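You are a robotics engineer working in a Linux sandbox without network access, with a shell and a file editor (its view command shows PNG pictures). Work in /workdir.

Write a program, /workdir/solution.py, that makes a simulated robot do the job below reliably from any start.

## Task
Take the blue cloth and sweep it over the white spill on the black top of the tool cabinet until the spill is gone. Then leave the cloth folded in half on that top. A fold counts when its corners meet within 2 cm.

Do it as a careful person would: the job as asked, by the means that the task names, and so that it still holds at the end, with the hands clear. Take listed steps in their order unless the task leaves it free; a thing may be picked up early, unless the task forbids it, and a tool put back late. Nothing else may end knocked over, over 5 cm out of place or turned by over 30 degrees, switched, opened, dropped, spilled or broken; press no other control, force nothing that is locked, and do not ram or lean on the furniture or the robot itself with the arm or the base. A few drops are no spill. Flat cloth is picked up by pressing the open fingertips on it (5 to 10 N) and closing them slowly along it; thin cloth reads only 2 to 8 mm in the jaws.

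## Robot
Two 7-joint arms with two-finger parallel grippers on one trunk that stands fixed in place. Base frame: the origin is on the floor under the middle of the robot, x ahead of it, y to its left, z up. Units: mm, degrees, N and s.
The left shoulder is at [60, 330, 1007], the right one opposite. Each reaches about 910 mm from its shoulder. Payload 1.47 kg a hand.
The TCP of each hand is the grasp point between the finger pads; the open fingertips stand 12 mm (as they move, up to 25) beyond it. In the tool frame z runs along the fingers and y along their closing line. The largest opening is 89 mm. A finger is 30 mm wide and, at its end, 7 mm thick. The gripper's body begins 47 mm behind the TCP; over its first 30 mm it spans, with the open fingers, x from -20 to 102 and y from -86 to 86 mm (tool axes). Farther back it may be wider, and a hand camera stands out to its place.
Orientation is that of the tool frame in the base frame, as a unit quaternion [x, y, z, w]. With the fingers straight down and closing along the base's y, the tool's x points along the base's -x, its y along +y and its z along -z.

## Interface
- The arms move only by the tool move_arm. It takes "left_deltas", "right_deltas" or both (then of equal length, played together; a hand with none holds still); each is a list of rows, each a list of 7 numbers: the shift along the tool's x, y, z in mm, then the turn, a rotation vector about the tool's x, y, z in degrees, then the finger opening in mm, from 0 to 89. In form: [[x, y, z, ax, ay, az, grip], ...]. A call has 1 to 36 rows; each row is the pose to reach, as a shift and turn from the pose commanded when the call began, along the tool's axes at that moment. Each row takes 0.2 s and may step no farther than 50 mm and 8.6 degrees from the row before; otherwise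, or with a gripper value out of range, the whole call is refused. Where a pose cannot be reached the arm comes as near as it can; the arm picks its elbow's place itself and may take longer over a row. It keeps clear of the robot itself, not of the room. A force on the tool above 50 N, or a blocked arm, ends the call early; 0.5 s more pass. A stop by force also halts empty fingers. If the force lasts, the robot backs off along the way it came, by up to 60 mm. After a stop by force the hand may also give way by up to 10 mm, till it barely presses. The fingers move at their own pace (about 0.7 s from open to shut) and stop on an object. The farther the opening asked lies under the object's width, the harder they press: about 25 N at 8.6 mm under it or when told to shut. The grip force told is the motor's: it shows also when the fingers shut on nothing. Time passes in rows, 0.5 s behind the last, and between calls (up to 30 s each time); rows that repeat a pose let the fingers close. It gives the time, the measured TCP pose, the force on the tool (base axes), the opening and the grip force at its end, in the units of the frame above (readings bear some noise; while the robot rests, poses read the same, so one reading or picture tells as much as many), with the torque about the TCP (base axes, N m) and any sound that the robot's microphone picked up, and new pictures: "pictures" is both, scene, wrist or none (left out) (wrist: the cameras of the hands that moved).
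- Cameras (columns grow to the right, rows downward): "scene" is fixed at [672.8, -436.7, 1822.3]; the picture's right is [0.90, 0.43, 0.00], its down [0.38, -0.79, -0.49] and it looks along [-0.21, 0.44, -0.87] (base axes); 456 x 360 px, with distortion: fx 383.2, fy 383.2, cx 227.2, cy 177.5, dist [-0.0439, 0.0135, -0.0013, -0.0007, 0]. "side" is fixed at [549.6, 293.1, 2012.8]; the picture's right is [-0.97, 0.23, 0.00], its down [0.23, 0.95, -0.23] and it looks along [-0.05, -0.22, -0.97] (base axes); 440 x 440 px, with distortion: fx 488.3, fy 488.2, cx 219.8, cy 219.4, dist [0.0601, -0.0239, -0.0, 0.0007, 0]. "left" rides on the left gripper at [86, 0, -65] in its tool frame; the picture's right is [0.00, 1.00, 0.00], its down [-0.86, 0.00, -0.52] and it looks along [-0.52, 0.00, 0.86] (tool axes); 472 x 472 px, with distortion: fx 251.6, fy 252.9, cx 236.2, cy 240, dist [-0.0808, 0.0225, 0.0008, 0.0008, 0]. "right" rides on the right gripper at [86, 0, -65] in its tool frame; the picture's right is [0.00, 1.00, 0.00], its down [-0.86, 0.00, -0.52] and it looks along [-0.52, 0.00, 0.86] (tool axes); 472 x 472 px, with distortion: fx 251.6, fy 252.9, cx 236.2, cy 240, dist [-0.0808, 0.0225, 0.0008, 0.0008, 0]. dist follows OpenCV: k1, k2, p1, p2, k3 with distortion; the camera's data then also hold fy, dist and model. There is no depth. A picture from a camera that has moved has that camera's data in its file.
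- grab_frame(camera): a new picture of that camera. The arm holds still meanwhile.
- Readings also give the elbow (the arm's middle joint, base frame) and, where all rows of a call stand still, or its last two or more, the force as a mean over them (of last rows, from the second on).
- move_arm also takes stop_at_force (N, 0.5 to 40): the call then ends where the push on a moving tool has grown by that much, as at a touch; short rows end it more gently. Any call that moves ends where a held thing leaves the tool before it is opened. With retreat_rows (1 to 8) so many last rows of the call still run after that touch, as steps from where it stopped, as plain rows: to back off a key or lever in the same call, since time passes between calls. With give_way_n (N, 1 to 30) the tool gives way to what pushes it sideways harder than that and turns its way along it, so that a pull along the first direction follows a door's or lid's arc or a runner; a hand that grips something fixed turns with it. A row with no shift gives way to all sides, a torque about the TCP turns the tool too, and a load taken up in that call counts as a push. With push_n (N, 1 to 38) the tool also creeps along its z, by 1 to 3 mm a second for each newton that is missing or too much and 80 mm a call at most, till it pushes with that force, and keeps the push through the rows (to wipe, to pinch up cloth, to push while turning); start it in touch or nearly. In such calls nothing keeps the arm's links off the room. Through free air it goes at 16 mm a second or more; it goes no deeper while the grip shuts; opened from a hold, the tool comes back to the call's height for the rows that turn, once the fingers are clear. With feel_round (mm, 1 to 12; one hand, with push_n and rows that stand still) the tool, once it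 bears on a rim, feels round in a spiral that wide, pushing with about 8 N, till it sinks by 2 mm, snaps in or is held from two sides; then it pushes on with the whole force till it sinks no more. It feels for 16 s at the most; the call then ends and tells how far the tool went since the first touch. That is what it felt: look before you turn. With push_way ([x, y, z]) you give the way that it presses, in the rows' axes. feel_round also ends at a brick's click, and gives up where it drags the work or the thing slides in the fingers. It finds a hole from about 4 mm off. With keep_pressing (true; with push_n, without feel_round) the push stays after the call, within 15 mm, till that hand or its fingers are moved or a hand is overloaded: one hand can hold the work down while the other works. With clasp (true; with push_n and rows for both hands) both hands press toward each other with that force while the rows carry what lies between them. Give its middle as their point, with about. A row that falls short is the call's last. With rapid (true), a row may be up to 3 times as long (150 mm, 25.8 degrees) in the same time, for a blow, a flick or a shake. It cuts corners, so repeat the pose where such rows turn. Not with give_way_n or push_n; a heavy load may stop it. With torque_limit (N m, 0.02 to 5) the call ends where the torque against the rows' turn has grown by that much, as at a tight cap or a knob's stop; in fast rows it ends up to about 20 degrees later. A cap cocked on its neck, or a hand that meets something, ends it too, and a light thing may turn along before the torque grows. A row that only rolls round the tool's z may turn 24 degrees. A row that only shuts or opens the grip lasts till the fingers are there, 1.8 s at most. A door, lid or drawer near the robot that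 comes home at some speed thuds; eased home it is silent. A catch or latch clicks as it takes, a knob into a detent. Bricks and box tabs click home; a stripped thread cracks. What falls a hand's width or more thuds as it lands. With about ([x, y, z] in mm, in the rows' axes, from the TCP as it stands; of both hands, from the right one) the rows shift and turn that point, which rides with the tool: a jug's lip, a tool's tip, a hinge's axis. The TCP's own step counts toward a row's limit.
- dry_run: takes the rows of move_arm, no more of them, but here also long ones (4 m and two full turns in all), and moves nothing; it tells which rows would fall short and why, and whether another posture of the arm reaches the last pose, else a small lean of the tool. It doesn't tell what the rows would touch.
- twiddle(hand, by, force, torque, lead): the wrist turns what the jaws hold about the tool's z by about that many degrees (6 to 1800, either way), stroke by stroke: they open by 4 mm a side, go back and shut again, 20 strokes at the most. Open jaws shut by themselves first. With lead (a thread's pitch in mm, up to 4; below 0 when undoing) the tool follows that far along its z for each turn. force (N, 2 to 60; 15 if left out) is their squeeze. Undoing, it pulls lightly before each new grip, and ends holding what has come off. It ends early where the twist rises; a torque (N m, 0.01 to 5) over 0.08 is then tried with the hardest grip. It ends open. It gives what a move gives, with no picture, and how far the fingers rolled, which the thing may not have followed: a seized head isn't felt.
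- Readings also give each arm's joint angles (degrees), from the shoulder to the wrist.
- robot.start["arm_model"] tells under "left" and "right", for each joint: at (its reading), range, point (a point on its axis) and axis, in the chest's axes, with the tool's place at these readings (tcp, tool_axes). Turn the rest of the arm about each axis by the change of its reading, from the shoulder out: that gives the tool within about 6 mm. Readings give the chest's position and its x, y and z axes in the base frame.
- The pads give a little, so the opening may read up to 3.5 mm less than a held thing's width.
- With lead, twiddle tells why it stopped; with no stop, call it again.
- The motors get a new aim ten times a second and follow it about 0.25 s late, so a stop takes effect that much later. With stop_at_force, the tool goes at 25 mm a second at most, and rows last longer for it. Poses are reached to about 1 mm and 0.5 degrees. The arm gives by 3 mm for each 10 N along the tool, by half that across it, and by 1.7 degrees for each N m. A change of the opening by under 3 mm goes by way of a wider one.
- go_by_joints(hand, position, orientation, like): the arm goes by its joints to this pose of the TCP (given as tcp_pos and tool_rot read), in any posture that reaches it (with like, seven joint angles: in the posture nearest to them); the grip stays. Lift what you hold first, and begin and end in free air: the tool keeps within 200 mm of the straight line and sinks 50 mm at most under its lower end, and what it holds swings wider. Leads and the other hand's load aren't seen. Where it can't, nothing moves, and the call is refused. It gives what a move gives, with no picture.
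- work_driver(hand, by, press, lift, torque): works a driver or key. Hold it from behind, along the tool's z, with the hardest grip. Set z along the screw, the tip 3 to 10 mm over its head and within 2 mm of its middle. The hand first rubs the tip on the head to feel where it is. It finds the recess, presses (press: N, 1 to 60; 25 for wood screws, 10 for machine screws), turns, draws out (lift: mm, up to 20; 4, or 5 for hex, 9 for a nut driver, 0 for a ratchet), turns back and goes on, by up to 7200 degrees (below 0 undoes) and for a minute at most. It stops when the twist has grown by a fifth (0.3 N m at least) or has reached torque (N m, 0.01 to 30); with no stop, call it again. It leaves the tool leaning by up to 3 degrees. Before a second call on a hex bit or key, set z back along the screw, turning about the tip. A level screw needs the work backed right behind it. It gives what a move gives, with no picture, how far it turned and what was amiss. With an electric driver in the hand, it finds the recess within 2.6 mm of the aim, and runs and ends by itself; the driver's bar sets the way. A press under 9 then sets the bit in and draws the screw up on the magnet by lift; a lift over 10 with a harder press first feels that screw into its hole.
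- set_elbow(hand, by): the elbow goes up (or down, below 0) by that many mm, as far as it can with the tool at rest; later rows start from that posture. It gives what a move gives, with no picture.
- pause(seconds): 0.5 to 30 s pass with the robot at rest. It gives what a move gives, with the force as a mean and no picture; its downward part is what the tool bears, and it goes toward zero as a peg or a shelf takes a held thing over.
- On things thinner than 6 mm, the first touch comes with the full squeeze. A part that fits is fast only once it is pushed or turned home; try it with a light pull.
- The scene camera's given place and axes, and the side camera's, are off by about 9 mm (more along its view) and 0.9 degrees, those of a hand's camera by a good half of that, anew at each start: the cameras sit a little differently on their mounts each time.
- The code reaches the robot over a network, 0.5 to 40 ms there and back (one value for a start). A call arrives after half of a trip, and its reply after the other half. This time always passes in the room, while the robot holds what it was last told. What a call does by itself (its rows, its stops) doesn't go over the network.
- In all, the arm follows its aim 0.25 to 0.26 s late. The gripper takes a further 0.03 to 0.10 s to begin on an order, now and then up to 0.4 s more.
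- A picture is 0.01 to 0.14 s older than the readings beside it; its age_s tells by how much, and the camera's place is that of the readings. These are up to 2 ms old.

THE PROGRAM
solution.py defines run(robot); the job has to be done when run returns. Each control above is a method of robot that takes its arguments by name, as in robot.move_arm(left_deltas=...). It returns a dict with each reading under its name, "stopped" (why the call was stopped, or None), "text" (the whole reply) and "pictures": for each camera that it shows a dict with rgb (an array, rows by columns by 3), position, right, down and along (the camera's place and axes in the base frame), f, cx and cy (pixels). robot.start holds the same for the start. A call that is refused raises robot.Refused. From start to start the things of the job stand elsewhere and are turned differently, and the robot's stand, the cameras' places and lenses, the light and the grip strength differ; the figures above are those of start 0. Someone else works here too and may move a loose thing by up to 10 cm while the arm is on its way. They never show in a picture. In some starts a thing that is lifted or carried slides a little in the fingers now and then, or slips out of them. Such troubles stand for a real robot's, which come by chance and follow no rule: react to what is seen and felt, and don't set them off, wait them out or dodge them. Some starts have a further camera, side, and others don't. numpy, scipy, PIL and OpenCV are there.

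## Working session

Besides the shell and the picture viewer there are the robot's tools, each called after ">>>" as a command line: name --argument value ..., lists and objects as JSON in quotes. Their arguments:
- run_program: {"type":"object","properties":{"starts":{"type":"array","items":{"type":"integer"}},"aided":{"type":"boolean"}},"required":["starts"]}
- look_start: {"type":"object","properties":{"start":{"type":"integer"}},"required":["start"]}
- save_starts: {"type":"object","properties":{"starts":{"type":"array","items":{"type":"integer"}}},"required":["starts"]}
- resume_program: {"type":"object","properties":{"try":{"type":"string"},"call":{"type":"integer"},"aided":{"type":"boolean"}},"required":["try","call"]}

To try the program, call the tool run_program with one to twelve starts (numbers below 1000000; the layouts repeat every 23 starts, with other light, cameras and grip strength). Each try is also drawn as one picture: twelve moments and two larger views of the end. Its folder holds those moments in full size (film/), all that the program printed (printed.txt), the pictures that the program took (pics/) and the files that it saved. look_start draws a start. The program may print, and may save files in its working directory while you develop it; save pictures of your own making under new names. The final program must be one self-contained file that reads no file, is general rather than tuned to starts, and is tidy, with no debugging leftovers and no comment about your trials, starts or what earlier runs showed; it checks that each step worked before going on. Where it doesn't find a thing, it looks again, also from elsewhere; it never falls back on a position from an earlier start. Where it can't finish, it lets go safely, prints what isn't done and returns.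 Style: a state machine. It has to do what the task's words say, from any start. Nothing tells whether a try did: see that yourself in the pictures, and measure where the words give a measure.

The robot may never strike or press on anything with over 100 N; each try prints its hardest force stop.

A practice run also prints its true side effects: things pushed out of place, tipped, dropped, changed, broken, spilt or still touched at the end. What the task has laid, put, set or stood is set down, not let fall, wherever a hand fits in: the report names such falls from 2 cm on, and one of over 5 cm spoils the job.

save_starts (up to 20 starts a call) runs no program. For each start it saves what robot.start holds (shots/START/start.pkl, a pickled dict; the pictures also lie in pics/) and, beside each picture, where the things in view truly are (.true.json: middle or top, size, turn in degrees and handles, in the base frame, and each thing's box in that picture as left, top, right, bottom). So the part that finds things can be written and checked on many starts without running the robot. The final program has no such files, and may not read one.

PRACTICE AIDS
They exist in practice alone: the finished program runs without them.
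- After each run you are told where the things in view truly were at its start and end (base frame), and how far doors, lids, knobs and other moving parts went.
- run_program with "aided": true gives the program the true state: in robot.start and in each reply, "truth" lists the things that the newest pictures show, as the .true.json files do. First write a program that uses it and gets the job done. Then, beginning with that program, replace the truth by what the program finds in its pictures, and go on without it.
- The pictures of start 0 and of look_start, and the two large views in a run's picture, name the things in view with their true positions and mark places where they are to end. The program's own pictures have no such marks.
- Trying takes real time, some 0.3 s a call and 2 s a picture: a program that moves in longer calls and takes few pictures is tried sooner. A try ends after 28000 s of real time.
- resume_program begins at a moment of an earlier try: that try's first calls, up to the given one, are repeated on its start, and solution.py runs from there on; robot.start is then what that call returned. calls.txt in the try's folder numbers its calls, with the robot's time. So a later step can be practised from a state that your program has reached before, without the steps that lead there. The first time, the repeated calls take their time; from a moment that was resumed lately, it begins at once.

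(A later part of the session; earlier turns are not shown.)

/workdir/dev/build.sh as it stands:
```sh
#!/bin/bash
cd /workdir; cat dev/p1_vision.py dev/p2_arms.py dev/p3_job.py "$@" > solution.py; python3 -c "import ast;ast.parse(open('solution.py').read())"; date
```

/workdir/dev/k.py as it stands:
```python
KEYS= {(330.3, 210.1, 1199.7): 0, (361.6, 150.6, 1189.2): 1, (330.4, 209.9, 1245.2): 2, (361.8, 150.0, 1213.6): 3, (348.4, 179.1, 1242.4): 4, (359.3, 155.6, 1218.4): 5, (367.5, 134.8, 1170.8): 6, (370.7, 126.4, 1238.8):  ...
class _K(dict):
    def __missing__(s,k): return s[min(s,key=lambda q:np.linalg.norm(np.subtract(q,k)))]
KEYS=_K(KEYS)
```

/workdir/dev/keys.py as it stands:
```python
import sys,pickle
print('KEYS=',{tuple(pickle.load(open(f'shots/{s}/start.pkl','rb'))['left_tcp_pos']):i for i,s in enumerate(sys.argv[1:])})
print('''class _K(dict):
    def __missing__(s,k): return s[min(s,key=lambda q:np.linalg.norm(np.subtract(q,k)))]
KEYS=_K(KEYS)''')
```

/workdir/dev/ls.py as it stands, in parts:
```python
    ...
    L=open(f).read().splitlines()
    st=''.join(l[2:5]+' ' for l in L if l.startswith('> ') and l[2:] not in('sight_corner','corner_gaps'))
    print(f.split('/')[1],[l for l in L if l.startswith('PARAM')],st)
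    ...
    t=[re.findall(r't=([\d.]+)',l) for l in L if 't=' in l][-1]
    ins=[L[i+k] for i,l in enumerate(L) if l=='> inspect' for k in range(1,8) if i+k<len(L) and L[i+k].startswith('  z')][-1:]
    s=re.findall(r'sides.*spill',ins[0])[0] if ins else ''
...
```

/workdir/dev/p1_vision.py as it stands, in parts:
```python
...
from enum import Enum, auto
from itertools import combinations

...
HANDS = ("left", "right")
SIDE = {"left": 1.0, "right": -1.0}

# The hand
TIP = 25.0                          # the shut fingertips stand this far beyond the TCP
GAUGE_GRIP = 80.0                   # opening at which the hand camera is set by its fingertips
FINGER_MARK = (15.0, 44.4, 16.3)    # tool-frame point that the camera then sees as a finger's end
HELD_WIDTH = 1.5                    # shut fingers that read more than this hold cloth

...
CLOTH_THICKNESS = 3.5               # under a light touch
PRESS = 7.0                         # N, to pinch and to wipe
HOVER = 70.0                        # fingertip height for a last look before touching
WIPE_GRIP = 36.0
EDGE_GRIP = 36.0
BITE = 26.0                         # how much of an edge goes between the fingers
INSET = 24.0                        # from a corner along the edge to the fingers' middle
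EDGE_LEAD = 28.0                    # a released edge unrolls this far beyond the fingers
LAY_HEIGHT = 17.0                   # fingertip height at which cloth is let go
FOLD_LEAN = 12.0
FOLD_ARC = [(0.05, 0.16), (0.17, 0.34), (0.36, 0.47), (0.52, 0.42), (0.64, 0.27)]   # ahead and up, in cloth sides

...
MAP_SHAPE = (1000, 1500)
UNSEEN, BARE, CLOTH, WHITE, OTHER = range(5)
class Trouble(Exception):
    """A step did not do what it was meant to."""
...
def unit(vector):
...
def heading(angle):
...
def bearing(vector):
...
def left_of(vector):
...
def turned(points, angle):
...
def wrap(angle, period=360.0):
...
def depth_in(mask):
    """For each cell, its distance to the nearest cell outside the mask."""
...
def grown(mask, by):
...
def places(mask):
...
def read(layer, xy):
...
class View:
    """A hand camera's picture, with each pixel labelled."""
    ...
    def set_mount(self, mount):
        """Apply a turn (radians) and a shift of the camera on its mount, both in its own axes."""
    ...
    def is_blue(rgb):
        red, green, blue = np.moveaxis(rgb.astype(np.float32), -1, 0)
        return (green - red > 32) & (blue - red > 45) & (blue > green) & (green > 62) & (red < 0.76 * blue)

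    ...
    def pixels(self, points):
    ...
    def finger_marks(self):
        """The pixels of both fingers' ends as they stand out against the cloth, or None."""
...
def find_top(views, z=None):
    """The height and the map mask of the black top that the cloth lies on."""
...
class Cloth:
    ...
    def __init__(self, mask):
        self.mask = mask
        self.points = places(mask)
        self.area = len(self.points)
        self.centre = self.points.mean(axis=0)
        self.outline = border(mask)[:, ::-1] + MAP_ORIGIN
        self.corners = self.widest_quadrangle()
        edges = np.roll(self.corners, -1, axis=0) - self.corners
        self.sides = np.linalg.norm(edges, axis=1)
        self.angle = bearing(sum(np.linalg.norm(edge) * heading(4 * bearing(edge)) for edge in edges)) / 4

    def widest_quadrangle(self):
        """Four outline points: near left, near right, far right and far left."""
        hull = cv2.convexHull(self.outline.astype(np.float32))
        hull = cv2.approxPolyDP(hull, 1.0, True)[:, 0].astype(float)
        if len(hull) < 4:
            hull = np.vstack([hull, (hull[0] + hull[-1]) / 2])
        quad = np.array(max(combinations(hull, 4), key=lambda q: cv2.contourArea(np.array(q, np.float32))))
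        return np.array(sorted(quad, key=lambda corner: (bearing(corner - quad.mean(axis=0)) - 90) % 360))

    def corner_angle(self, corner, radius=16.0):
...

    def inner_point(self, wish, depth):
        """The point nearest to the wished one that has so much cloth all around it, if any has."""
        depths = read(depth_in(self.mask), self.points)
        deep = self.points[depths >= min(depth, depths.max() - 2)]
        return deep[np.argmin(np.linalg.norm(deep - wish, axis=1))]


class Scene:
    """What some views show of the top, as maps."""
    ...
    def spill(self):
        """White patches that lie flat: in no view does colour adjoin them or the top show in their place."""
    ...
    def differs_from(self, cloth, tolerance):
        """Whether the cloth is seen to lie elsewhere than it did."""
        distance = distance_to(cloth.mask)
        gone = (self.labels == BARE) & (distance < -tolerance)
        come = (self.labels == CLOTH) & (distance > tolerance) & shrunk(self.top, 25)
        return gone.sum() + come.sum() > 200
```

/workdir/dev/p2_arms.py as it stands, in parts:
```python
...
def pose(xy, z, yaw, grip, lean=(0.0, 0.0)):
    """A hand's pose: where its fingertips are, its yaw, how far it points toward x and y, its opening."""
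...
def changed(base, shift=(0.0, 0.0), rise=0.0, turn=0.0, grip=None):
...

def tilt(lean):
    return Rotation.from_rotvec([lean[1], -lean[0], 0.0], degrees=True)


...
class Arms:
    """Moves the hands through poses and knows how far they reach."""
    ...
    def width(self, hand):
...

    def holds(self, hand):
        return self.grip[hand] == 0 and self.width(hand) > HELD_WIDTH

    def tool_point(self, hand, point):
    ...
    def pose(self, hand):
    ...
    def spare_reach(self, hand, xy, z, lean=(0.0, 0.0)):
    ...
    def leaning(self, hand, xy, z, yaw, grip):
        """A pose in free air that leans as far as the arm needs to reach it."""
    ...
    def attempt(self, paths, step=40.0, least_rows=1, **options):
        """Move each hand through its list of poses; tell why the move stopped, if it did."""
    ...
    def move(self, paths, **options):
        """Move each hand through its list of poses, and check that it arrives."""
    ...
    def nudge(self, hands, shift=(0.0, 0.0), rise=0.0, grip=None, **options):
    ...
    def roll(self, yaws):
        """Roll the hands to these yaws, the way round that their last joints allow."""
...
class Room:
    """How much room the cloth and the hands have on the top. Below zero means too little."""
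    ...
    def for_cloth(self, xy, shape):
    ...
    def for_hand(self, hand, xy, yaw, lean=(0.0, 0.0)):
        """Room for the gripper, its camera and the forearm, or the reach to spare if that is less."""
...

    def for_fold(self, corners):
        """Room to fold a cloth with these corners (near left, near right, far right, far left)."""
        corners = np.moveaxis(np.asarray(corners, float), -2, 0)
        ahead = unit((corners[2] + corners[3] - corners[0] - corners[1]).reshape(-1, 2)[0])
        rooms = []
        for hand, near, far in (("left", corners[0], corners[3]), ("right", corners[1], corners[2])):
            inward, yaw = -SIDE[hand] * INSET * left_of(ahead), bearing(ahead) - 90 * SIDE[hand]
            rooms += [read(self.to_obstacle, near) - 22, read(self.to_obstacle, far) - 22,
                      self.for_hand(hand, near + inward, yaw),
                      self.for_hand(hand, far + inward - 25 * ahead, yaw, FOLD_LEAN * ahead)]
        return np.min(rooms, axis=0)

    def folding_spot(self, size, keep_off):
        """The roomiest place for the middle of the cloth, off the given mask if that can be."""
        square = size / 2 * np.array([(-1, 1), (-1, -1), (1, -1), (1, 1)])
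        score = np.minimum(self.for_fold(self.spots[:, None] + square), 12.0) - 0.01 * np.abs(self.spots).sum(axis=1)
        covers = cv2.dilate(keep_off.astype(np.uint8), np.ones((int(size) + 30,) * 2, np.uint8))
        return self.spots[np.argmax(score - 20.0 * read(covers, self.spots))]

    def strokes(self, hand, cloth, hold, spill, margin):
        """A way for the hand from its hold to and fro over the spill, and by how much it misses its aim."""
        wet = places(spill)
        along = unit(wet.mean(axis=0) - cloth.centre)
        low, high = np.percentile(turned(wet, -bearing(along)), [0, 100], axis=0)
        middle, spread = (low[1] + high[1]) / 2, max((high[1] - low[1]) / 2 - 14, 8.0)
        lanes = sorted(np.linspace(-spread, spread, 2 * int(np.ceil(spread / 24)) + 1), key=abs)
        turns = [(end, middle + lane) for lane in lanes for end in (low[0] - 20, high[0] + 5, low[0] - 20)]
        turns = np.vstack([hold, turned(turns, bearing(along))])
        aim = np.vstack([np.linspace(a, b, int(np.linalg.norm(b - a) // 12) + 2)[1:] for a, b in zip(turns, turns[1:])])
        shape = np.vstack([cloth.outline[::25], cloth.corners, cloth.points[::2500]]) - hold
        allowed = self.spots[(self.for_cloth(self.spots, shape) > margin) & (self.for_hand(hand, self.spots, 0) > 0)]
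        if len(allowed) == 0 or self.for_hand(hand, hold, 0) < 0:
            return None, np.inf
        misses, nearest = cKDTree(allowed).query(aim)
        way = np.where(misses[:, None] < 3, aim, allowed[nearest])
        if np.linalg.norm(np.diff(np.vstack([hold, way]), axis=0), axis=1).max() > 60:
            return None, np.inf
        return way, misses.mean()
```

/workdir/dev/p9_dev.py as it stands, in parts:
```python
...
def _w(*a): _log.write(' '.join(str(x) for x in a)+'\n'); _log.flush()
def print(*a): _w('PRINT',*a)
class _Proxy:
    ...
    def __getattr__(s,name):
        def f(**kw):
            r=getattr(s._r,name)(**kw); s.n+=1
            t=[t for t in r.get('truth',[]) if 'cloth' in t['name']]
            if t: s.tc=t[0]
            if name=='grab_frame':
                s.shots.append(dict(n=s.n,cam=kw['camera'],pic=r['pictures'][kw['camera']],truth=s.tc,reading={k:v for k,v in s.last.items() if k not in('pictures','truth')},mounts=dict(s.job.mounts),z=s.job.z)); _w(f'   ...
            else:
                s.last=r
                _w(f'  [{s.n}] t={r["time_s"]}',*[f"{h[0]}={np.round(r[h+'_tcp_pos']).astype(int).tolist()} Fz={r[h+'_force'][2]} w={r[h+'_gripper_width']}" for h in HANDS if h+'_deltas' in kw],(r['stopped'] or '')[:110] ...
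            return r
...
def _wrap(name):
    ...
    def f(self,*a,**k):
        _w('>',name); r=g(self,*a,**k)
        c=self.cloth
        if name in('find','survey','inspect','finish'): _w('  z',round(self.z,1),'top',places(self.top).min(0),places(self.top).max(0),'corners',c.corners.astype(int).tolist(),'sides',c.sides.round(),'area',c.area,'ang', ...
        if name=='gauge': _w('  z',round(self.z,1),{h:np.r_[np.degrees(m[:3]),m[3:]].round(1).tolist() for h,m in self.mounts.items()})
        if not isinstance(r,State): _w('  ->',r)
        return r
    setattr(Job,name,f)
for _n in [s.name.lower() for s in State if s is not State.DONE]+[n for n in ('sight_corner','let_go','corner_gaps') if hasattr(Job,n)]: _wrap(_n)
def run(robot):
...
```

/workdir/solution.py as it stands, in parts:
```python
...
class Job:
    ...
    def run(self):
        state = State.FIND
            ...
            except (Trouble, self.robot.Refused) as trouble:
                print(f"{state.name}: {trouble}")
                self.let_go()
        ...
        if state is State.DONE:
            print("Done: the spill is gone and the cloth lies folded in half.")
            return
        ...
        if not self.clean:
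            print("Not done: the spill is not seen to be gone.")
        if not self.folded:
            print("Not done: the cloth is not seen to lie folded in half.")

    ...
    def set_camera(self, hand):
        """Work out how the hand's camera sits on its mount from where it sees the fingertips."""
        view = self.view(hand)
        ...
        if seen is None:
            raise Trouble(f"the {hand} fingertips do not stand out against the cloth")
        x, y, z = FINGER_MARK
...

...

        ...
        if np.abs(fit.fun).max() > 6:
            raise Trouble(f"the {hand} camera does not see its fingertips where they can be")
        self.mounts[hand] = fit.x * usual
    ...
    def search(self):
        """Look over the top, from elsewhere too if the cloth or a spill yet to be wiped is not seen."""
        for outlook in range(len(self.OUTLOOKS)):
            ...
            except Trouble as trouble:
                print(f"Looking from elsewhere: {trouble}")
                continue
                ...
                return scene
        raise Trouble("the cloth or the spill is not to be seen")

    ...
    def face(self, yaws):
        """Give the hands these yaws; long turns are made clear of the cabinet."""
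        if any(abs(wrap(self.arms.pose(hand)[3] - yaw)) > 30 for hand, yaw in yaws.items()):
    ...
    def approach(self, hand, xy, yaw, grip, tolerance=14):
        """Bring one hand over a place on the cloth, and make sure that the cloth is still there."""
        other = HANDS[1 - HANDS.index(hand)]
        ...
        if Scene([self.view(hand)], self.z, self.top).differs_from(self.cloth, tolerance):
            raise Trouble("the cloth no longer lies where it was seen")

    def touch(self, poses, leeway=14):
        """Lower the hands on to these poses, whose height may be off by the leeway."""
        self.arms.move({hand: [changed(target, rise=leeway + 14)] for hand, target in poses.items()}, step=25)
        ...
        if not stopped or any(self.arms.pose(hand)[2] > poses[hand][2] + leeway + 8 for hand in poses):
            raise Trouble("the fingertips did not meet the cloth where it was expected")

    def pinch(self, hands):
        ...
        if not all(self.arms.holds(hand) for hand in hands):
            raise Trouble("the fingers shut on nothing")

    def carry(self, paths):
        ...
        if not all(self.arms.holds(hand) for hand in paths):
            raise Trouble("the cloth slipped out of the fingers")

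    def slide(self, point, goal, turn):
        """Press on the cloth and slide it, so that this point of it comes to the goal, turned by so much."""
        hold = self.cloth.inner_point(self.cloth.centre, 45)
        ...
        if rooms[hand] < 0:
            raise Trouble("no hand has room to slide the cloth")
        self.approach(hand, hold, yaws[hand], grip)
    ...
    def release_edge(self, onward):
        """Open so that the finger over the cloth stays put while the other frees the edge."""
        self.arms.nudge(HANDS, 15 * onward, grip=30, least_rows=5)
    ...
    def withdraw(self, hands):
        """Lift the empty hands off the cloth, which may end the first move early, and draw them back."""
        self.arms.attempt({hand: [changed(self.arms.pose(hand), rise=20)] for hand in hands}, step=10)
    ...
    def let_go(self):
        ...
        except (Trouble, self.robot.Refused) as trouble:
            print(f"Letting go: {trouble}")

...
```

```bash
cd /workdir; cp dev/p3_job.py dev/p3_old.py; python3 - <<'E'
p='dev/p1_vision.py'; s=open(p).read()
def rep(a,b):
    global s
    assert s.count(a)==1,(a,s.count(a)); s=s.replace(a,b)
rep("red < 0.76 * blue","red < 0.8 * blue")
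rep("EDGE_GRIP = 36.0","EDGE_GRIP = 34.0")
rep("BITE = 26.0","BITE = 23.0")
rep("INSET = 24.0","INSET = 42.0")
rep("EDGE_LEAD = 28.0","EDGE_LEAD = 26.0")
rep("FOLD_ARC = [(0.05, 0.16), (0.17, 0.34), (0.36, 0.47), (0.52, 0.42), (0.64, 0.27)]   # ahead and up, in cloth sides",
    "FOLD_ARC = [(0.05, 0.16), (0.17, 0.34), (0.36, 0.47), (0.51, 0.39), (0.61, 0.27)]   # ahead and up, in cloth sides\nFOLD_BULGE = 4.0                    # a true fold looks this much wider than half the cloth\nCORNER_GAP = 20.0                   # the most that the corners of a fold may lie apart")
rep("from itertools import combinations","from itertools import combinations, permutations")
rep('''        self.corners = self.widest_quadrangle()
''','''        self.hull = cv2.approxPolyDP(cv2.convexHull(self.outline.astype(np.float32)), 1.0, True)[:, 0].astype(float)
        self.corners = self.widest_quadrangle()
''')
rep('''        hull = cv2.convexHull(self.outline.astype(np.float32))
        hull = cv2.approxPolyDP(hull, 1.0, True)[:, 0].astype(float)
        if len(hull) < 4:
            hull = np.vstack([hull, (hull[0] + hull[-1]) / 2])
''','''        hull = np.vstack([self.hull, (self.hull[0] + self.hull[-1]) / 2])
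''')
rep('''    def inner_point(self''','''    def sound_edge(self, length):
        """The ends of the side that looks most like a whole edge, the far one if in doubt; clockwise."""
        def flaws(ends):
            first, second = ends
            outward = left_of(unit(second - first))
            beyond = ((self.hull - first) @ outward).max()
            blunt = sum(max(self.corner_angle(end) - 120, 0) for end in ends)
            return abs(np.linalg.norm(second - first) - length) + beyond + 0.5 * blunt + 0.15 * abs(bearing(outward))

        return min(permutations(self.hull, 2), key=flaws)

    def inner_point(self''')
rep("gone = (self.labels == BARE) &","gone = np.isin(self.labels, (BARE, WHITE)) &")
open(p,'w').write(s)

p='dev/p2_arms.py'; s=open(p).read()
a=s.index('    def for_fold'); b=s.index('    def folding_spot')
s=s[:a]+'''    def for_edge(self, middle, ahead, length, lean=0.0):
        """Room for both hands to hold an edge that lies across the way ahead."""
        return np.min([self.for_hand(hand, middle + SIDE[hand] * (length / 2 - INSET) * left_of(ahead),
                                     edge_yaw(hand, ahead), lean * ahead) for hand in HANDS], axis=0)

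    def for_fold(self, middle, angle, size):
        """Room to fold a flat cloth that lies there, from its near edge to its far one."""
        ahead = heading(angle)
        corners = turned(size / 2 * np.array([(-1, 1), (-1, -1), (1, -1), (1, 1)]), angle)
        return np.min([self.for_cloth(middle, corners) - 18,
                       self.for_edge(middle - size / 2 * ahead, ahead, size),
                       self.for_edge(middle + (size / 2 - EDGE_LEAD) * ahead, ahead, size, FOLD_LEAN)], axis=0)

    def roomiest(self, rooms, penalty=0.0):
        """The spot with the most room; of those that have plenty, the one nearest to the robot."""
        return self.spots[np.argmax(np.minimum(rooms, 16.0) - 0.01 * np.abs(self.spots).sum(axis=1) - penalty)]

    def folding_spot(self, size, keep_off):
        """The best place for the middle of the cloth, off the given mask if that can be."""
        covers = cv2.dilate(keep_off.astype(np.uint8), np.ones((int(size) + 40,) * 2, np.uint8))
        return self.roomiest(self.for_fold(self.spots, 0.0, size), 20.0 * read(covers, self.spots))

    def lifting_spot(self, shape, size):
        """The best place for the middle of the far edge of a cloth that has this shape around it."""
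        return self.roomiest(np.minimum(self.for_cloth(self.spots, shape), self.for_edge(self.spots, FORWARD, size)))

'''+s[s.index('    def strokes'):]
rep('''def tilt(lean):''','''def edge_yaw(hand, ahead=FORWARD):
    """The yaw at which the fingers close along the way ahead, with the camera on the outer side."""
    return bearing(ahead) - 90.0 * SIDE[hand]


def abreast(middle, z, ahead, apart, grip=0.0, lean=0.0):
    """Poses for both hands side by side."""
    return {hand: pose(middle + SIDE[hand] * apart / 2 * left_of(ahead), z, edge_yaw(hand, ahead), grip, lean * ahead)
            for hand in HANDS}


def through(*stations, hands=HANDS):
    """Each hand's list of poses, from stations that each give a pose for both."""
    return {hand: [station[hand] for station in stations] for hand in hands}


def tilt(lean):''')
rep('''    def holds(self, hand):
        return self.grip[hand] == 0 and self.width(hand) > HELD_WIDTH
''','''    def holding(self):
        """The hands that are shut on cloth."""
        return [hand for hand in HANDS if self.grip[hand] == 0 and self.width(hand) > HELD_WIDTH]
''')
open(p,'w').write(s)
p='dev/p1_vision.py'; s=open(p).read()
rep('''SIDE = {"left": 1.0, "right": -1.0}
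''','''SIDE = {"left": 1.0, "right": -1.0}
FORWARD = np.array([1.0, 0.0])
''')
open(p,'w').write(s)
E
cat > dev/p3_job.py <<'E'


# ---------------------------------------------------------------- the job

class State(Enum):
    FIND = auto()       # find the top and the cloth
    GAUGE = auto()      # feel the top's height and set the hand cameras
    SURVEY = auto()     # look at the whole top and decide what is next
    TAKE = auto()       # pinch the cloth for wiping
    WIPE = auto()       # sweep it over the spill and lay it out again
    PLACE = auto()      # slide it to where there is room to fold it
    INSPECT = auto()    # look at it closely: is it flat, folded or neither?
    FOLD = auto()       # carry the near corners over to the far ones
    TURN = auto()       # slide a rumpled cloth until a whole edge of it can be taken
    SPREAD = auto()     # lift it by that edge and lay it out flat
    END = auto()


class Job:
    VISITS = {State.FIND: 8, State.GAUGE: 8, State.SURVEY: 40, State.TAKE: 8, State.WIPE: 8, State.PLACE: 14,
              State.INSPECT: 20, State.FOLD: 8, State.TURN: 18, State.SPREAD: 8}
    OUTLOOKS = [(430, 40, 22), (400, -70, 22), (400, 110, 22), (390, 40, 8)]    # x, y and forward lean

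    def __init__(self, robot):
        self.robot = robot
        self.arms = Arms(robot)
        self.visits = Counter()
        self.mounts = {}
        self.z = self.top = self.room = self.cloth = self.size = self.wiping = None
        self.gauged = self.wiped = self.clean = self.folded = False
        self.spill = np.zeros(MAP_SHAPE, bool)
        self.spill_site = np.zeros(MAP_SHAPE, bool)
        self.way_down = []

    def run(self):
        state = State.FIND
        while state is not State.END and self.may_try(state):
            self.visits[state] += 1
            try:
                state = getattr(self, state.name.lower())()
            except (Trouble, self.robot.Refused) as trouble:
                print(f"{state.name}: {trouble}")
                self.let_go()
                state = State.SURVEY if self.gauged else State.FIND
        self.let_go()
        if self.clean and self.folded:
            print("Done: the spill is gone and the cloth lies folded in half.")
        if not self.clean:
            print("Not done: the spill is not seen to be gone.")
        if not self.folded:
            print("Not done: the cloth is not seen to lie folded in half.")

    def may_try(self, state):
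        return self.visits[state] < self.VISITS[state]

    # ------------------------------------------------------------ states

    def find(self):
        views = self.look_over(self.OUTLOOKS[(self.visits[State.FIND] - 1) % len(self.OUTLOOKS)])
        self.z, self.top = find_top(views)
        self.take_stock(Scene(views, self.z, self.top))
        return State.GAUGE

    def gauge(self):
        spot = self.cloth.inner_point(self.cloth.centre - (20, 0), 80)
        for hand in sorted(HANDS, key=lambda h: -self.arms.spare_reach(h, spot, self.z)):
            if hand in self.mounts or self.arms.spare_reach(hand, spot, self.z) < -70:
                continue
            self.approach(hand, spot, 0, GAUGE_GRIP, tolerance=35)
            if not self.gauged:
                self.touch({hand: pose(spot, self.z, 0, GAUGE_GRIP)}, 45)
                self.z = self.arms.tool_point(hand, [0, 0, FINGER_MARK[2]])[2] - CLOTH_THICKNESS
            self.arms.move({hand: [self.arms.leaning(hand, spot, self.z + 25, 0, GAUGE_GRIP)]})
            self.set_camera(hand)
            self.gauged = True
            self.withdraw([hand])
        if not self.gauged:
            raise Trouble("the cloth is out of reach")
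        return State.SURVEY

    def survey(self):
        before = self.cloth
        scene = self.search()
        self.spill_site |= self.spill
        site = scene.labels[self.spill_site]
        self.clean = not self.spill.any() and (self.clean or (self.wiped and (site == BARE).mean() > 0.97))
        self.folded = self.folded and not scene.differs_from(before, 20)
        if self.spill.any() and self.may_try(State.TAKE):
            return State.TAKE
        if self.folded:
            return State.END
        if not self.clean and (site == CLOTH).any():
            return State.PLACE
        if not self.lies_open():
            return State.INSPECT if self.corner_gap() < 2 * CORNER_GAP else State.TURN
        if not self.lies_handy():
            return State.PLACE
        return State.GAUGE if len(self.mounts) < 2 and self.may_try(State.GAUGE) else State.INSPECT

    def take(self):
        toward = unit(places(self.spill).mean(axis=0) - self.cloth.centre)
        hold = self.cloth.inner_point(self.cloth.centre + 0.3 * self.size * toward, 42)
        margin, tolerance = (3, 15) if self.visits[State.TAKE] == 1 else (-8, 50)
        plans = {hand: self.room.strokes(hand, self.cloth, hold, self.spill, margin) for hand in HANDS}
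        hand = min(HANDS, key=lambda h: plans[h][1])
        way, miss = plans[hand]
        if miss > tolerance:
            return State.PLACE
        self.folded = False
        self.approach(hand, hold, 0, WIPE_GRIP)
        self.touch({hand: pose(hold, self.z, 0, WIPE_GRIP)})
        self.check_cloth(hand, 20)
        self.pinch([hand])
        self.wiping = hand, way, hold - self.cloth.centre
        return State.WIPE

    def wipe(self):
        hand, way, off_centre = self.wiping
        start = self.arms.pose(hand)
        rest = self.folding_spot() + off_centre
        if self.room.for_hand(hand, rest, 0) < 0:
            rest = start[:2]
        self.wiped = True
        self.carry({hand: [pose(xy, start[2], 0, 0) for xy in (*way, rest)]}, push_n=PRESS)
        self.arms.nudge([hand], grip=WIPE_GRIP + 10, least_rows=8, push_n=PRESS)
        self.withdraw([hand])
        return State.SURVEY

    def place(self):
        self.slide(self.cloth.corners.mean(axis=0), self.folding_spot(), -self.cloth.angle)
        return State.SURVEY

    def inspect(self):
        self.face_edge()
        above = abreast(self.cloth.corners.mean(axis=0), self.z + 170, FORWARD, 160, lean=FOLD_LEAN)
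        self.arms.move(through(above), least_rows=4)
        self.cloth = Scene([self.view(hand) for hand in HANDS], self.z, self.top).cloth()
        self.folded = self.corner_gap() < CORNER_GAP
        if self.folded:
            return State.SURVEY
        if not self.lies_open() or max(map(self.cloth.corner_angle, self.cloth.corners)) > 135:
            return State.TURN
        return State.FOLD if self.lies_handy(4) else State.SURVEY

    def fold(self):
        corners, length = self.cloth.corners, self.cloth.sides[1::2].min()
        start, ahead, apart = self.take_edge(corners[0], corners[1])
        arc = [abreast(start + along * length * ahead, self.z + up * length, ahead, apart,
                       lean=FOLD_LEAN * along / FOLD_ARC[-1][0]) for along, up in FOLD_ARC]
        self.way_down = arc[::-1] + [abreast(start + 10 * ahead, self.z + LAY_HEIGHT, ahead, apart)]
        self.carry(through(*arc))

        far = self.sight_corners(ahead, corners[3], corners[2], 45)
        ahead = left_of(unit(far["right"] - far["left"]))
        end = (far["left"] + far["right"]) / 2 - EDGE_LEAD * ahead
        landing = through(abreast(end - 4 * ahead, self.z + LAY_HEIGHT + 15, ahead, apart, lean=FOLD_LEAN),
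                          abreast(end, self.z + LAY_HEIGHT, ahead, apart, lean=FOLD_LEAN))
        self.carry(landing, least_rows=2)

        # A crease that lies short of the middle shows that the edge would fall short by twice as much.
        crease = self.sight_corners(-ahead, *(far[hand] - self.size / 2 * ahead for hand in HANDS), 35)
        short = {hand: 2 * (far[hand] - crease[hand]) @ ahead - self.size for hand in HANDS}
        if max(short.values()) > 9:
            self.carry({hand: [changed(target, np.clip(short[hand] - 2, 0, 25) * ahead) for target in landing[hand]]
                        for hand in HANDS}, least_rows=2)
        self.release_edge(HANDS, ahead)
        return State.INSPECT

    def turn(self):
        left, right = self.cloth.sound_edge(self.size)
        middle, ahead = (left + right) / 2, left_of(unit(right - left))
        if abs(bearing(ahead)) < 12 and self.room.for_edge(middle, ahead, self.size) > -8:
            return State.SPREAD
        if abs(bearing(ahead)) > 110:
            self.slide(self.cloth.centre, self.folding_spot(), -bearing(ahead) / 2)
        else:
            shape = turned(self.cloth.outline[::25] - middle, -bearing(ahead))
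            self.slide(middle, self.room.lifting_spot(shape, self.size), -bearing(ahead))
        self.search()
        return State.TURN

    def spread(self):
        start, ahead, apart = self.take_edge(*self.cloth.sound_edge(self.size))
        end = self.folding_spot() - (self.size / 2 - EDGE_LEAD) * FORWARD
        hanging = self.size - EDGE_LEAD

        def station(middle, height, facing=FORWARD):
            return {hand: self.arms.leaning(hand, upright[:2], *upright[2:4], 0)
                    for hand, upright in abreast(middle, self.z + height, facing, apart).items()}

        self.way_down = [station(end + share * (hanging - 20) * FORWARD, LAY_HEIGHT + share * (hanging - 20))
                         for share in (1.0, 0.66, 0.33, 0.0)]
        self.carry(through(station(start - 15 * ahead, hanging / 2, ahead),
                           station(end + (hanging - 10) * FORWARD, hanging + 25), *self.way_down))
        self.release_edge(HANDS, -FORWARD)
        self.withdraw(HANDS)
        return State.SURVEY

    # ------------------------------------------------------------ looking

    def view(self, hand):
        picture = self.robot.grab_frame(camera=hand)["pictures"][hand]
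        return View(picture, self.arms.width(hand), self.mounts.get(hand, np.zeros(6)))

    def set_camera(self, hand):
        """Work out how the hand's camera sits on its mount from where it sees the fingertips."""
        view = self.view(hand)
        seen = view.finger_marks()
        if seen is None:
            raise Trouble(f"the {hand} fingertips do not stand out against the cloth")
        x, y, z = FINGER_MARK
        y += (self.arms.width(hand) - GAUGE_GRIP) / 2
        marks = self.arms.tool_point(hand, [[x, -y, z], [x, y, z]])
        usual = np.array([np.radians(0.35)] * 3 + [4.0] * 3)

        def misfit(scaled):
            view.set_mount(scaled * usual)
            return np.concatenate([(view.pixels(marks) - seen).ravel() / 0.5, scaled])

        fit = least_squares(misfit, np.zeros(6))
        if np.abs(fit.fun).max() > 7:
            raise Trouble(f"the {hand} camera does not see its fingertips where they can be")
        self.mounts[hand] = fit.x * usual

    def look_over(self, outlook):
        x, y, lean = outlook
        self.face({hand: 0 for hand in HANDS})
        self.arms.move({hand: [pose((x, y + 150 * SIDE[hand]), self.arms.shoulder[hand][2] + 290, 0, 0, (lean, 0))]
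                        for hand in HANDS}, least_rows=4)
        return [self.view(hand) for hand in HANDS]

    def search(self):
        """Look over the top, from elsewhere too if the cloth or a spill yet to be wiped is not seen."""
        for outlook in self.OUTLOOKS:
            views = self.look_over(outlook)
            try:
                if self.size is None:
                    _, self.top = find_top(views, self.z)
                scene = Scene(views, self.z, self.top)
                self.take_stock(scene)
            except Trouble as trouble:
                print(f"Looking from elsewhere: {trouble}")
                continue
            if self.size is None:
                self.size = float(np.median(self.cloth.sides))
            if self.spill.any() or self.spill_site.any():
                return scene
        raise Trouble("the cloth or the spill is not to be seen")

    def take_stock(self, scene):
        self.cloth = scene.cloth()
        self.spill = scene.spill()
        if self.wiped:
            self.spill = (self.spill & grown(self.spill_site, 60)) | (self.spill_site & (scene.labels == WHITE))
        self.room = Room(scene, self.spill, self.arms, self.z)

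    def check_cloth(self, hand, tolerance):
        if Scene([self.view(hand)], self.z, self.top).differs_from(self.cloth, tolerance):
            raise Trouble("the cloth no longer lies where it was seen")

    def sight_corners(self, outward, left, right, tolerance):
        """Both corners on the cloth's side that faces that way, each as the hand over it sees it."""
        corners = {}
        for hand, expected in zip(HANDS, (left, right)):
            outline = Scene([self.view(hand)], self.z, self.top).cloth().outline
            out = outline @ unit(outward + SIDE[hand] * unit(left - right))
            corners[hand] = outline[out > out.max() - 1].mean(axis=0)
            if np.linalg.norm(corners[hand] - expected) > tolerance:
                raise Trouble(f"the corner under the {hand} hand is not where it should be")
        return corners

    # ------------------------------------------------------------ judging

    def folding_spot(self):
        return self.room.folding_spot(self.size, self.spill_site & (not self.clean))

    def lies_handy(self, leeway=0.0):
        room = self.room.for_fold(self.cloth.corners.mean(axis=0), self.cloth.angle, self.size)
        return abs(self.cloth.angle) < 8 + leeway and room > -2 * leeway

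    def lies_open(self):
        return self.cloth.area > 0.88 * self.size ** 2 and self.cloth.sides.min() > 0.85 * self.size

    def corner_gap(self):
        """How far apart the corners of a folded cloth lie, judged by how its outline differs from a true half."""
        cloth = self.cloth
        widths, lengths = sorted((cloth.sides[0::2], cloth.sides[1::2]), key=sum)
        if abs(cloth.area / (widths.mean() * lengths.mean()) - 1) > 0.12:
            return np.inf
        along = 2 * np.abs(widths - self.size / 2 - FOLD_BULGE).max()
        across = max(lengths.max() - self.size, 0.94 * self.size - lengths.min(), 0.0)
        return float(np.hypot(along, across))

    # ------------------------------------------------------------ handling

    def parked(self, hand):
        return pose((310, 220 * SIDE[hand]), self.arms.shoulder[hand][2] + 230, self.arms.pose(hand)[3],
                    self.arms.grip[hand])

    def face(self, yaws):
        """Give the hands these yaws; long turns are made clear of the cabinet."""
        if any(abs(wrap(self.arms.pose(hand)[3] - yaw)) > 30 for hand, yaw in yaws.items()):
            self.arms.move({hand: [self.parked(hand)] for hand in HANDS})
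            self.arms.roll(yaws)

    def face_edge(self):
        self.face({hand: edge_yaw(hand) for hand in HANDS})

    def approach(self, hand, xy, yaw, grip, tolerance=18):
        """Bring one hand over a place on the cloth, and make sure that the cloth is still there."""
        other = HANDS[1 - HANDS.index(hand)]
        self.face({hand: 0})
        self.arms.move({other: [self.parked(other)]})
        self.arms.move({hand: [self.arms.leaning(hand, xy, self.z + HOVER, yaw, grip)]})
        self.check_cloth(hand, tolerance)

    def touch(self, poses, leeway=14):
        """Lower the hands on to these poses, whose height may be off by the leeway."""
        self.arms.move({hand: [changed(target, rise=leeway + 16)] for hand, target in poses.items()}, step=25)
        stopped = self.arms.attempt({hand: [changed(target, rise=-leeway)] for hand, target in poses.items()},
                                    step=4, stop_at_force=3.5)
        if not stopped or any(self.arms.pose(hand)[2] > poses[hand][2] + leeway + 10 for hand in poses):
            raise Trouble("the fingertips did not meet the cloth where it was expected")

    def pinch(self, hands):
        self.arms.nudge(hands, least_rows=3, push_n=PRESS)
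        self.arms.nudge(hands, grip=0, least_rows=8, push_n=PRESS)
        if not set(hands) <= set(self.arms.holding()):
            raise Trouble("the fingers shut on nothing")

    def carry(self, paths, **options):
        self.arms.move(paths, step=16, **options)
        if not set(paths) <= set(self.arms.holding()):
            raise Trouble("the cloth slipped out of the fingers")

    def slide(self, point, goal, turn):
        """Press on the cloth and slide it, so that this point of it comes to the goal, turned by so much."""
        hold = self.cloth.inner_point(self.cloth.centre, 45)
        end = goal + turned(hold - point, turn)
        grip = np.clip(2 * read(depth_in(self.cloth.mask), hold) - 40, 20, 75)
        yaws = {"left": max(0, -turn), "right": min(0, -turn)}
        rooms = {hand: min(self.room.for_hand(hand, hold, yaw), self.room.for_hand(hand, end, yaw + turn))
                 for hand, yaw in yaws.items()}
        hand = max(HANDS, key=rooms.get)
        if rooms[hand] < 0:
            raise Trouble("no hand has room to slide the cloth")
        self.folded = False
        self.approach(hand, hold, yaws[hand], grip, tolerance=30)
        self.touch({hand: pose(hold, self.z, yaws[hand], grip)})
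        self.arms.nudge([hand], least_rows=3, push_n=PRESS)
        self.arms.move({hand: [changed(self.arms.pose(hand), end - hold, turn=turn)]},
                       step=10, least_rows=4, push_n=PRESS)
        self.withdraw([hand])

    def take_edge(self, left, right):
        """Pinch the edge between two corners with both hands; give their middle, the way ahead and their distance."""
        def astride(left, right, z):
            ahead, apart = left_of(unit(right - left)), np.linalg.norm(right - left) - 2 * INSET
            middle = (left + right) / 2
            inward = ahead * np.sign((self.cloth.centre - middle) @ ahead)
            middle = middle + (BITE - EDGE_GRIP / 2) * inward
            return abreast(middle, z, ahead, max(apart, LEAST_APART), EDGE_GRIP), inward

        self.face_edge()
        self.arms.move(through(astride(left, right, self.z + 130)[0]))
        above, inward = astride(left, right, self.z + 45)
        self.arms.move(through(above))
        corners = self.sight_corners(-inward, left, right, 25)
        self.touch(astride(corners["left"], corners["right"], self.z)[0])
        self.pinch(HANDS)
        left, right = (self.arms.pose(hand)[:2] for hand in HANDS)
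        return (left + right) / 2, left_of(unit(right - left)), np.linalg.norm(right - left)

    def release_edge(self, hands, onward):
        """Open so that the finger over the cloth stays put while the other frees the edge."""
        self.way_down = []
        self.arms.nudge(hands, 15 * onward, grip=30, least_rows=5)
        self.arms.attempt({hand: [changed(self.arms.pose(hand), 5 * onward, 40)] for hand in hands}, step=12)

    def withdraw(self, hands):
        """Lift the empty hands off the cloth, which may end the first move early, and draw them back."""
        self.arms.attempt({hand: [changed(self.arms.pose(hand), rise=20)] for hand in hands}, step=10)
        paths = {}
        for hand in hands:
            now = self.arms.pose(hand)
            back = now[:2] + 50 * unit(self.arms.shoulder[hand][:2] - now[:2])
            paths[hand] = [self.arms.leaning(hand, now[:2], now[2] + 25, now[3], now[6]),
                           self.arms.leaning(hand, back, now[2] + 100, now[3], now[6])]
        self.arms.move(paths, step=30)

    def let_go(self):
        """Lay a carried edge out toward the robot, then open the hands and lift them off the top."""
        way_down, self.way_down = self.way_down, []
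        try:
            holding = self.arms.holding()
            if holding and way_down:
                x = self.arms.pose(holding[0])[0]
                nearer = [station for station in way_down[:-1] if station[holding[0]][0] < x]
                self.arms.attempt(through(*nearer, way_down[-1]), step=16)
                self.release_edge(HANDS, -FORWARD)
            low = [hand for hand in HANDS if self.z is not None and self.arms.pose(hand)[2] < self.z + 100]
            if low:
                self.arms.attempt({hand: [changed(self.arms.pose(hand), grip=max(self.arms.grip[hand], WIPE_GRIP))]
                                   for hand in low}, least_rows=5)
                self.withdraw(low)
        except (Trouble, self.robot.Refused) as trouble:
            print(f"Letting go: {trouble}")


def run(robot):
    Job(robot).run()
E
python3 - <<'E'
p='/workdir/dev/p1_vision.py'; s=open(p).read()
s=s.replace('''HELD_WIDTH = 1.5 ''','''LEAST_APART = 110.0                 # of two hands side by side
HELD_WIDTH = 1.5 ''')
open(p,'w').write(s)
p='/workdir/dev/p9_dev.py'; s=open(p).read()
s=s.replace("if name in('find','survey','inspect','finish')","if name in('find','survey','inspect','turn')").replace("round(float(self.room.for_fold(c.corners)))","self.size and round(float(self.room.for_fold(c.corners.mean(0),c.angle,self.size)))")
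s=s.replace("s is not State.DONE","s is not State.END").replace("('sight_corner','let_go','corner_gaps')","('sight_corners','let_go','corner_gap')")
open(p,'w').write(s)
p='/workdir/dev/ls.py'; s=open(p).read()
s=s.replace("('sight_corner','corner_gaps')","('sight_corners','corner_gap')").replace("range(1,8)","range(1,10)")
s=s.replace("    if c:\n","    s+=' est '+str([L[i+1][5:9] for i,l in enumerate(L) if l=='> corner_gap'][-1:])\n    if c:\n")
open(p,'w').write(s)
E
cat > dev/e4.py <<'E'
# injected slips: (state, which carry call, fraction of the rows, hands)
_run0=run
def run(robot):
    k=KEYS[tuple(robot.start['left_tcp_pos'])]
    plan=PLANS[k]; _w('PARAM',plan)
    carry0=Job.carry; count=[0]
    def carry(self,paths,**o):
        count[0]+=1
        for n,frac,hands in plan:
            if n==count[0]:
                rows=self.arms.rows(paths,16,1); m=max(1,int(frac*len(next(iter(rows.values())))))
                self.arms.move({h:r[:m] for h,r in rows.items()},step=20,**{a:b for a,b in o.items() if a=='push_n'})
                hs=[h for h in paths if h[0] in hands]
                self.arms.attempt({h:[changed(self.arms.pose(h),grip=30)] for h in hs},least_rows=3)
                if 'push_n' in o: self.arms.attempt({h:[changed(self.arms.pose(h),rise=20)] for h in hs},least_rows=3)
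                self.arms.attempt({h:[changed(self.arms.pose(h),grip=0)] for h in hs},least_rows=3)
                raise Trouble('injected slip')
        carry0(self,paths,**o)
    Job.carry=carry
    _run0(robot)
E
python3 dev/keys.py 14 15 16 18 19 20 > dev/k.py; echo "PLANS=[[],[(2,.45,'l')],[(2,.9,'r')],[(2,.6,'lr')],[(2,1,'lr')],[(1,.3,'l')]]" >> dev/k.py; bash dev/build.sh dev/p9_dev.py dev/k.py dev/e4.py; python3 -m pyflakes solution.py 2>&1 | head
```

```text
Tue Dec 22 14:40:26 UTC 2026
python3.13: No module named pyflakes
```

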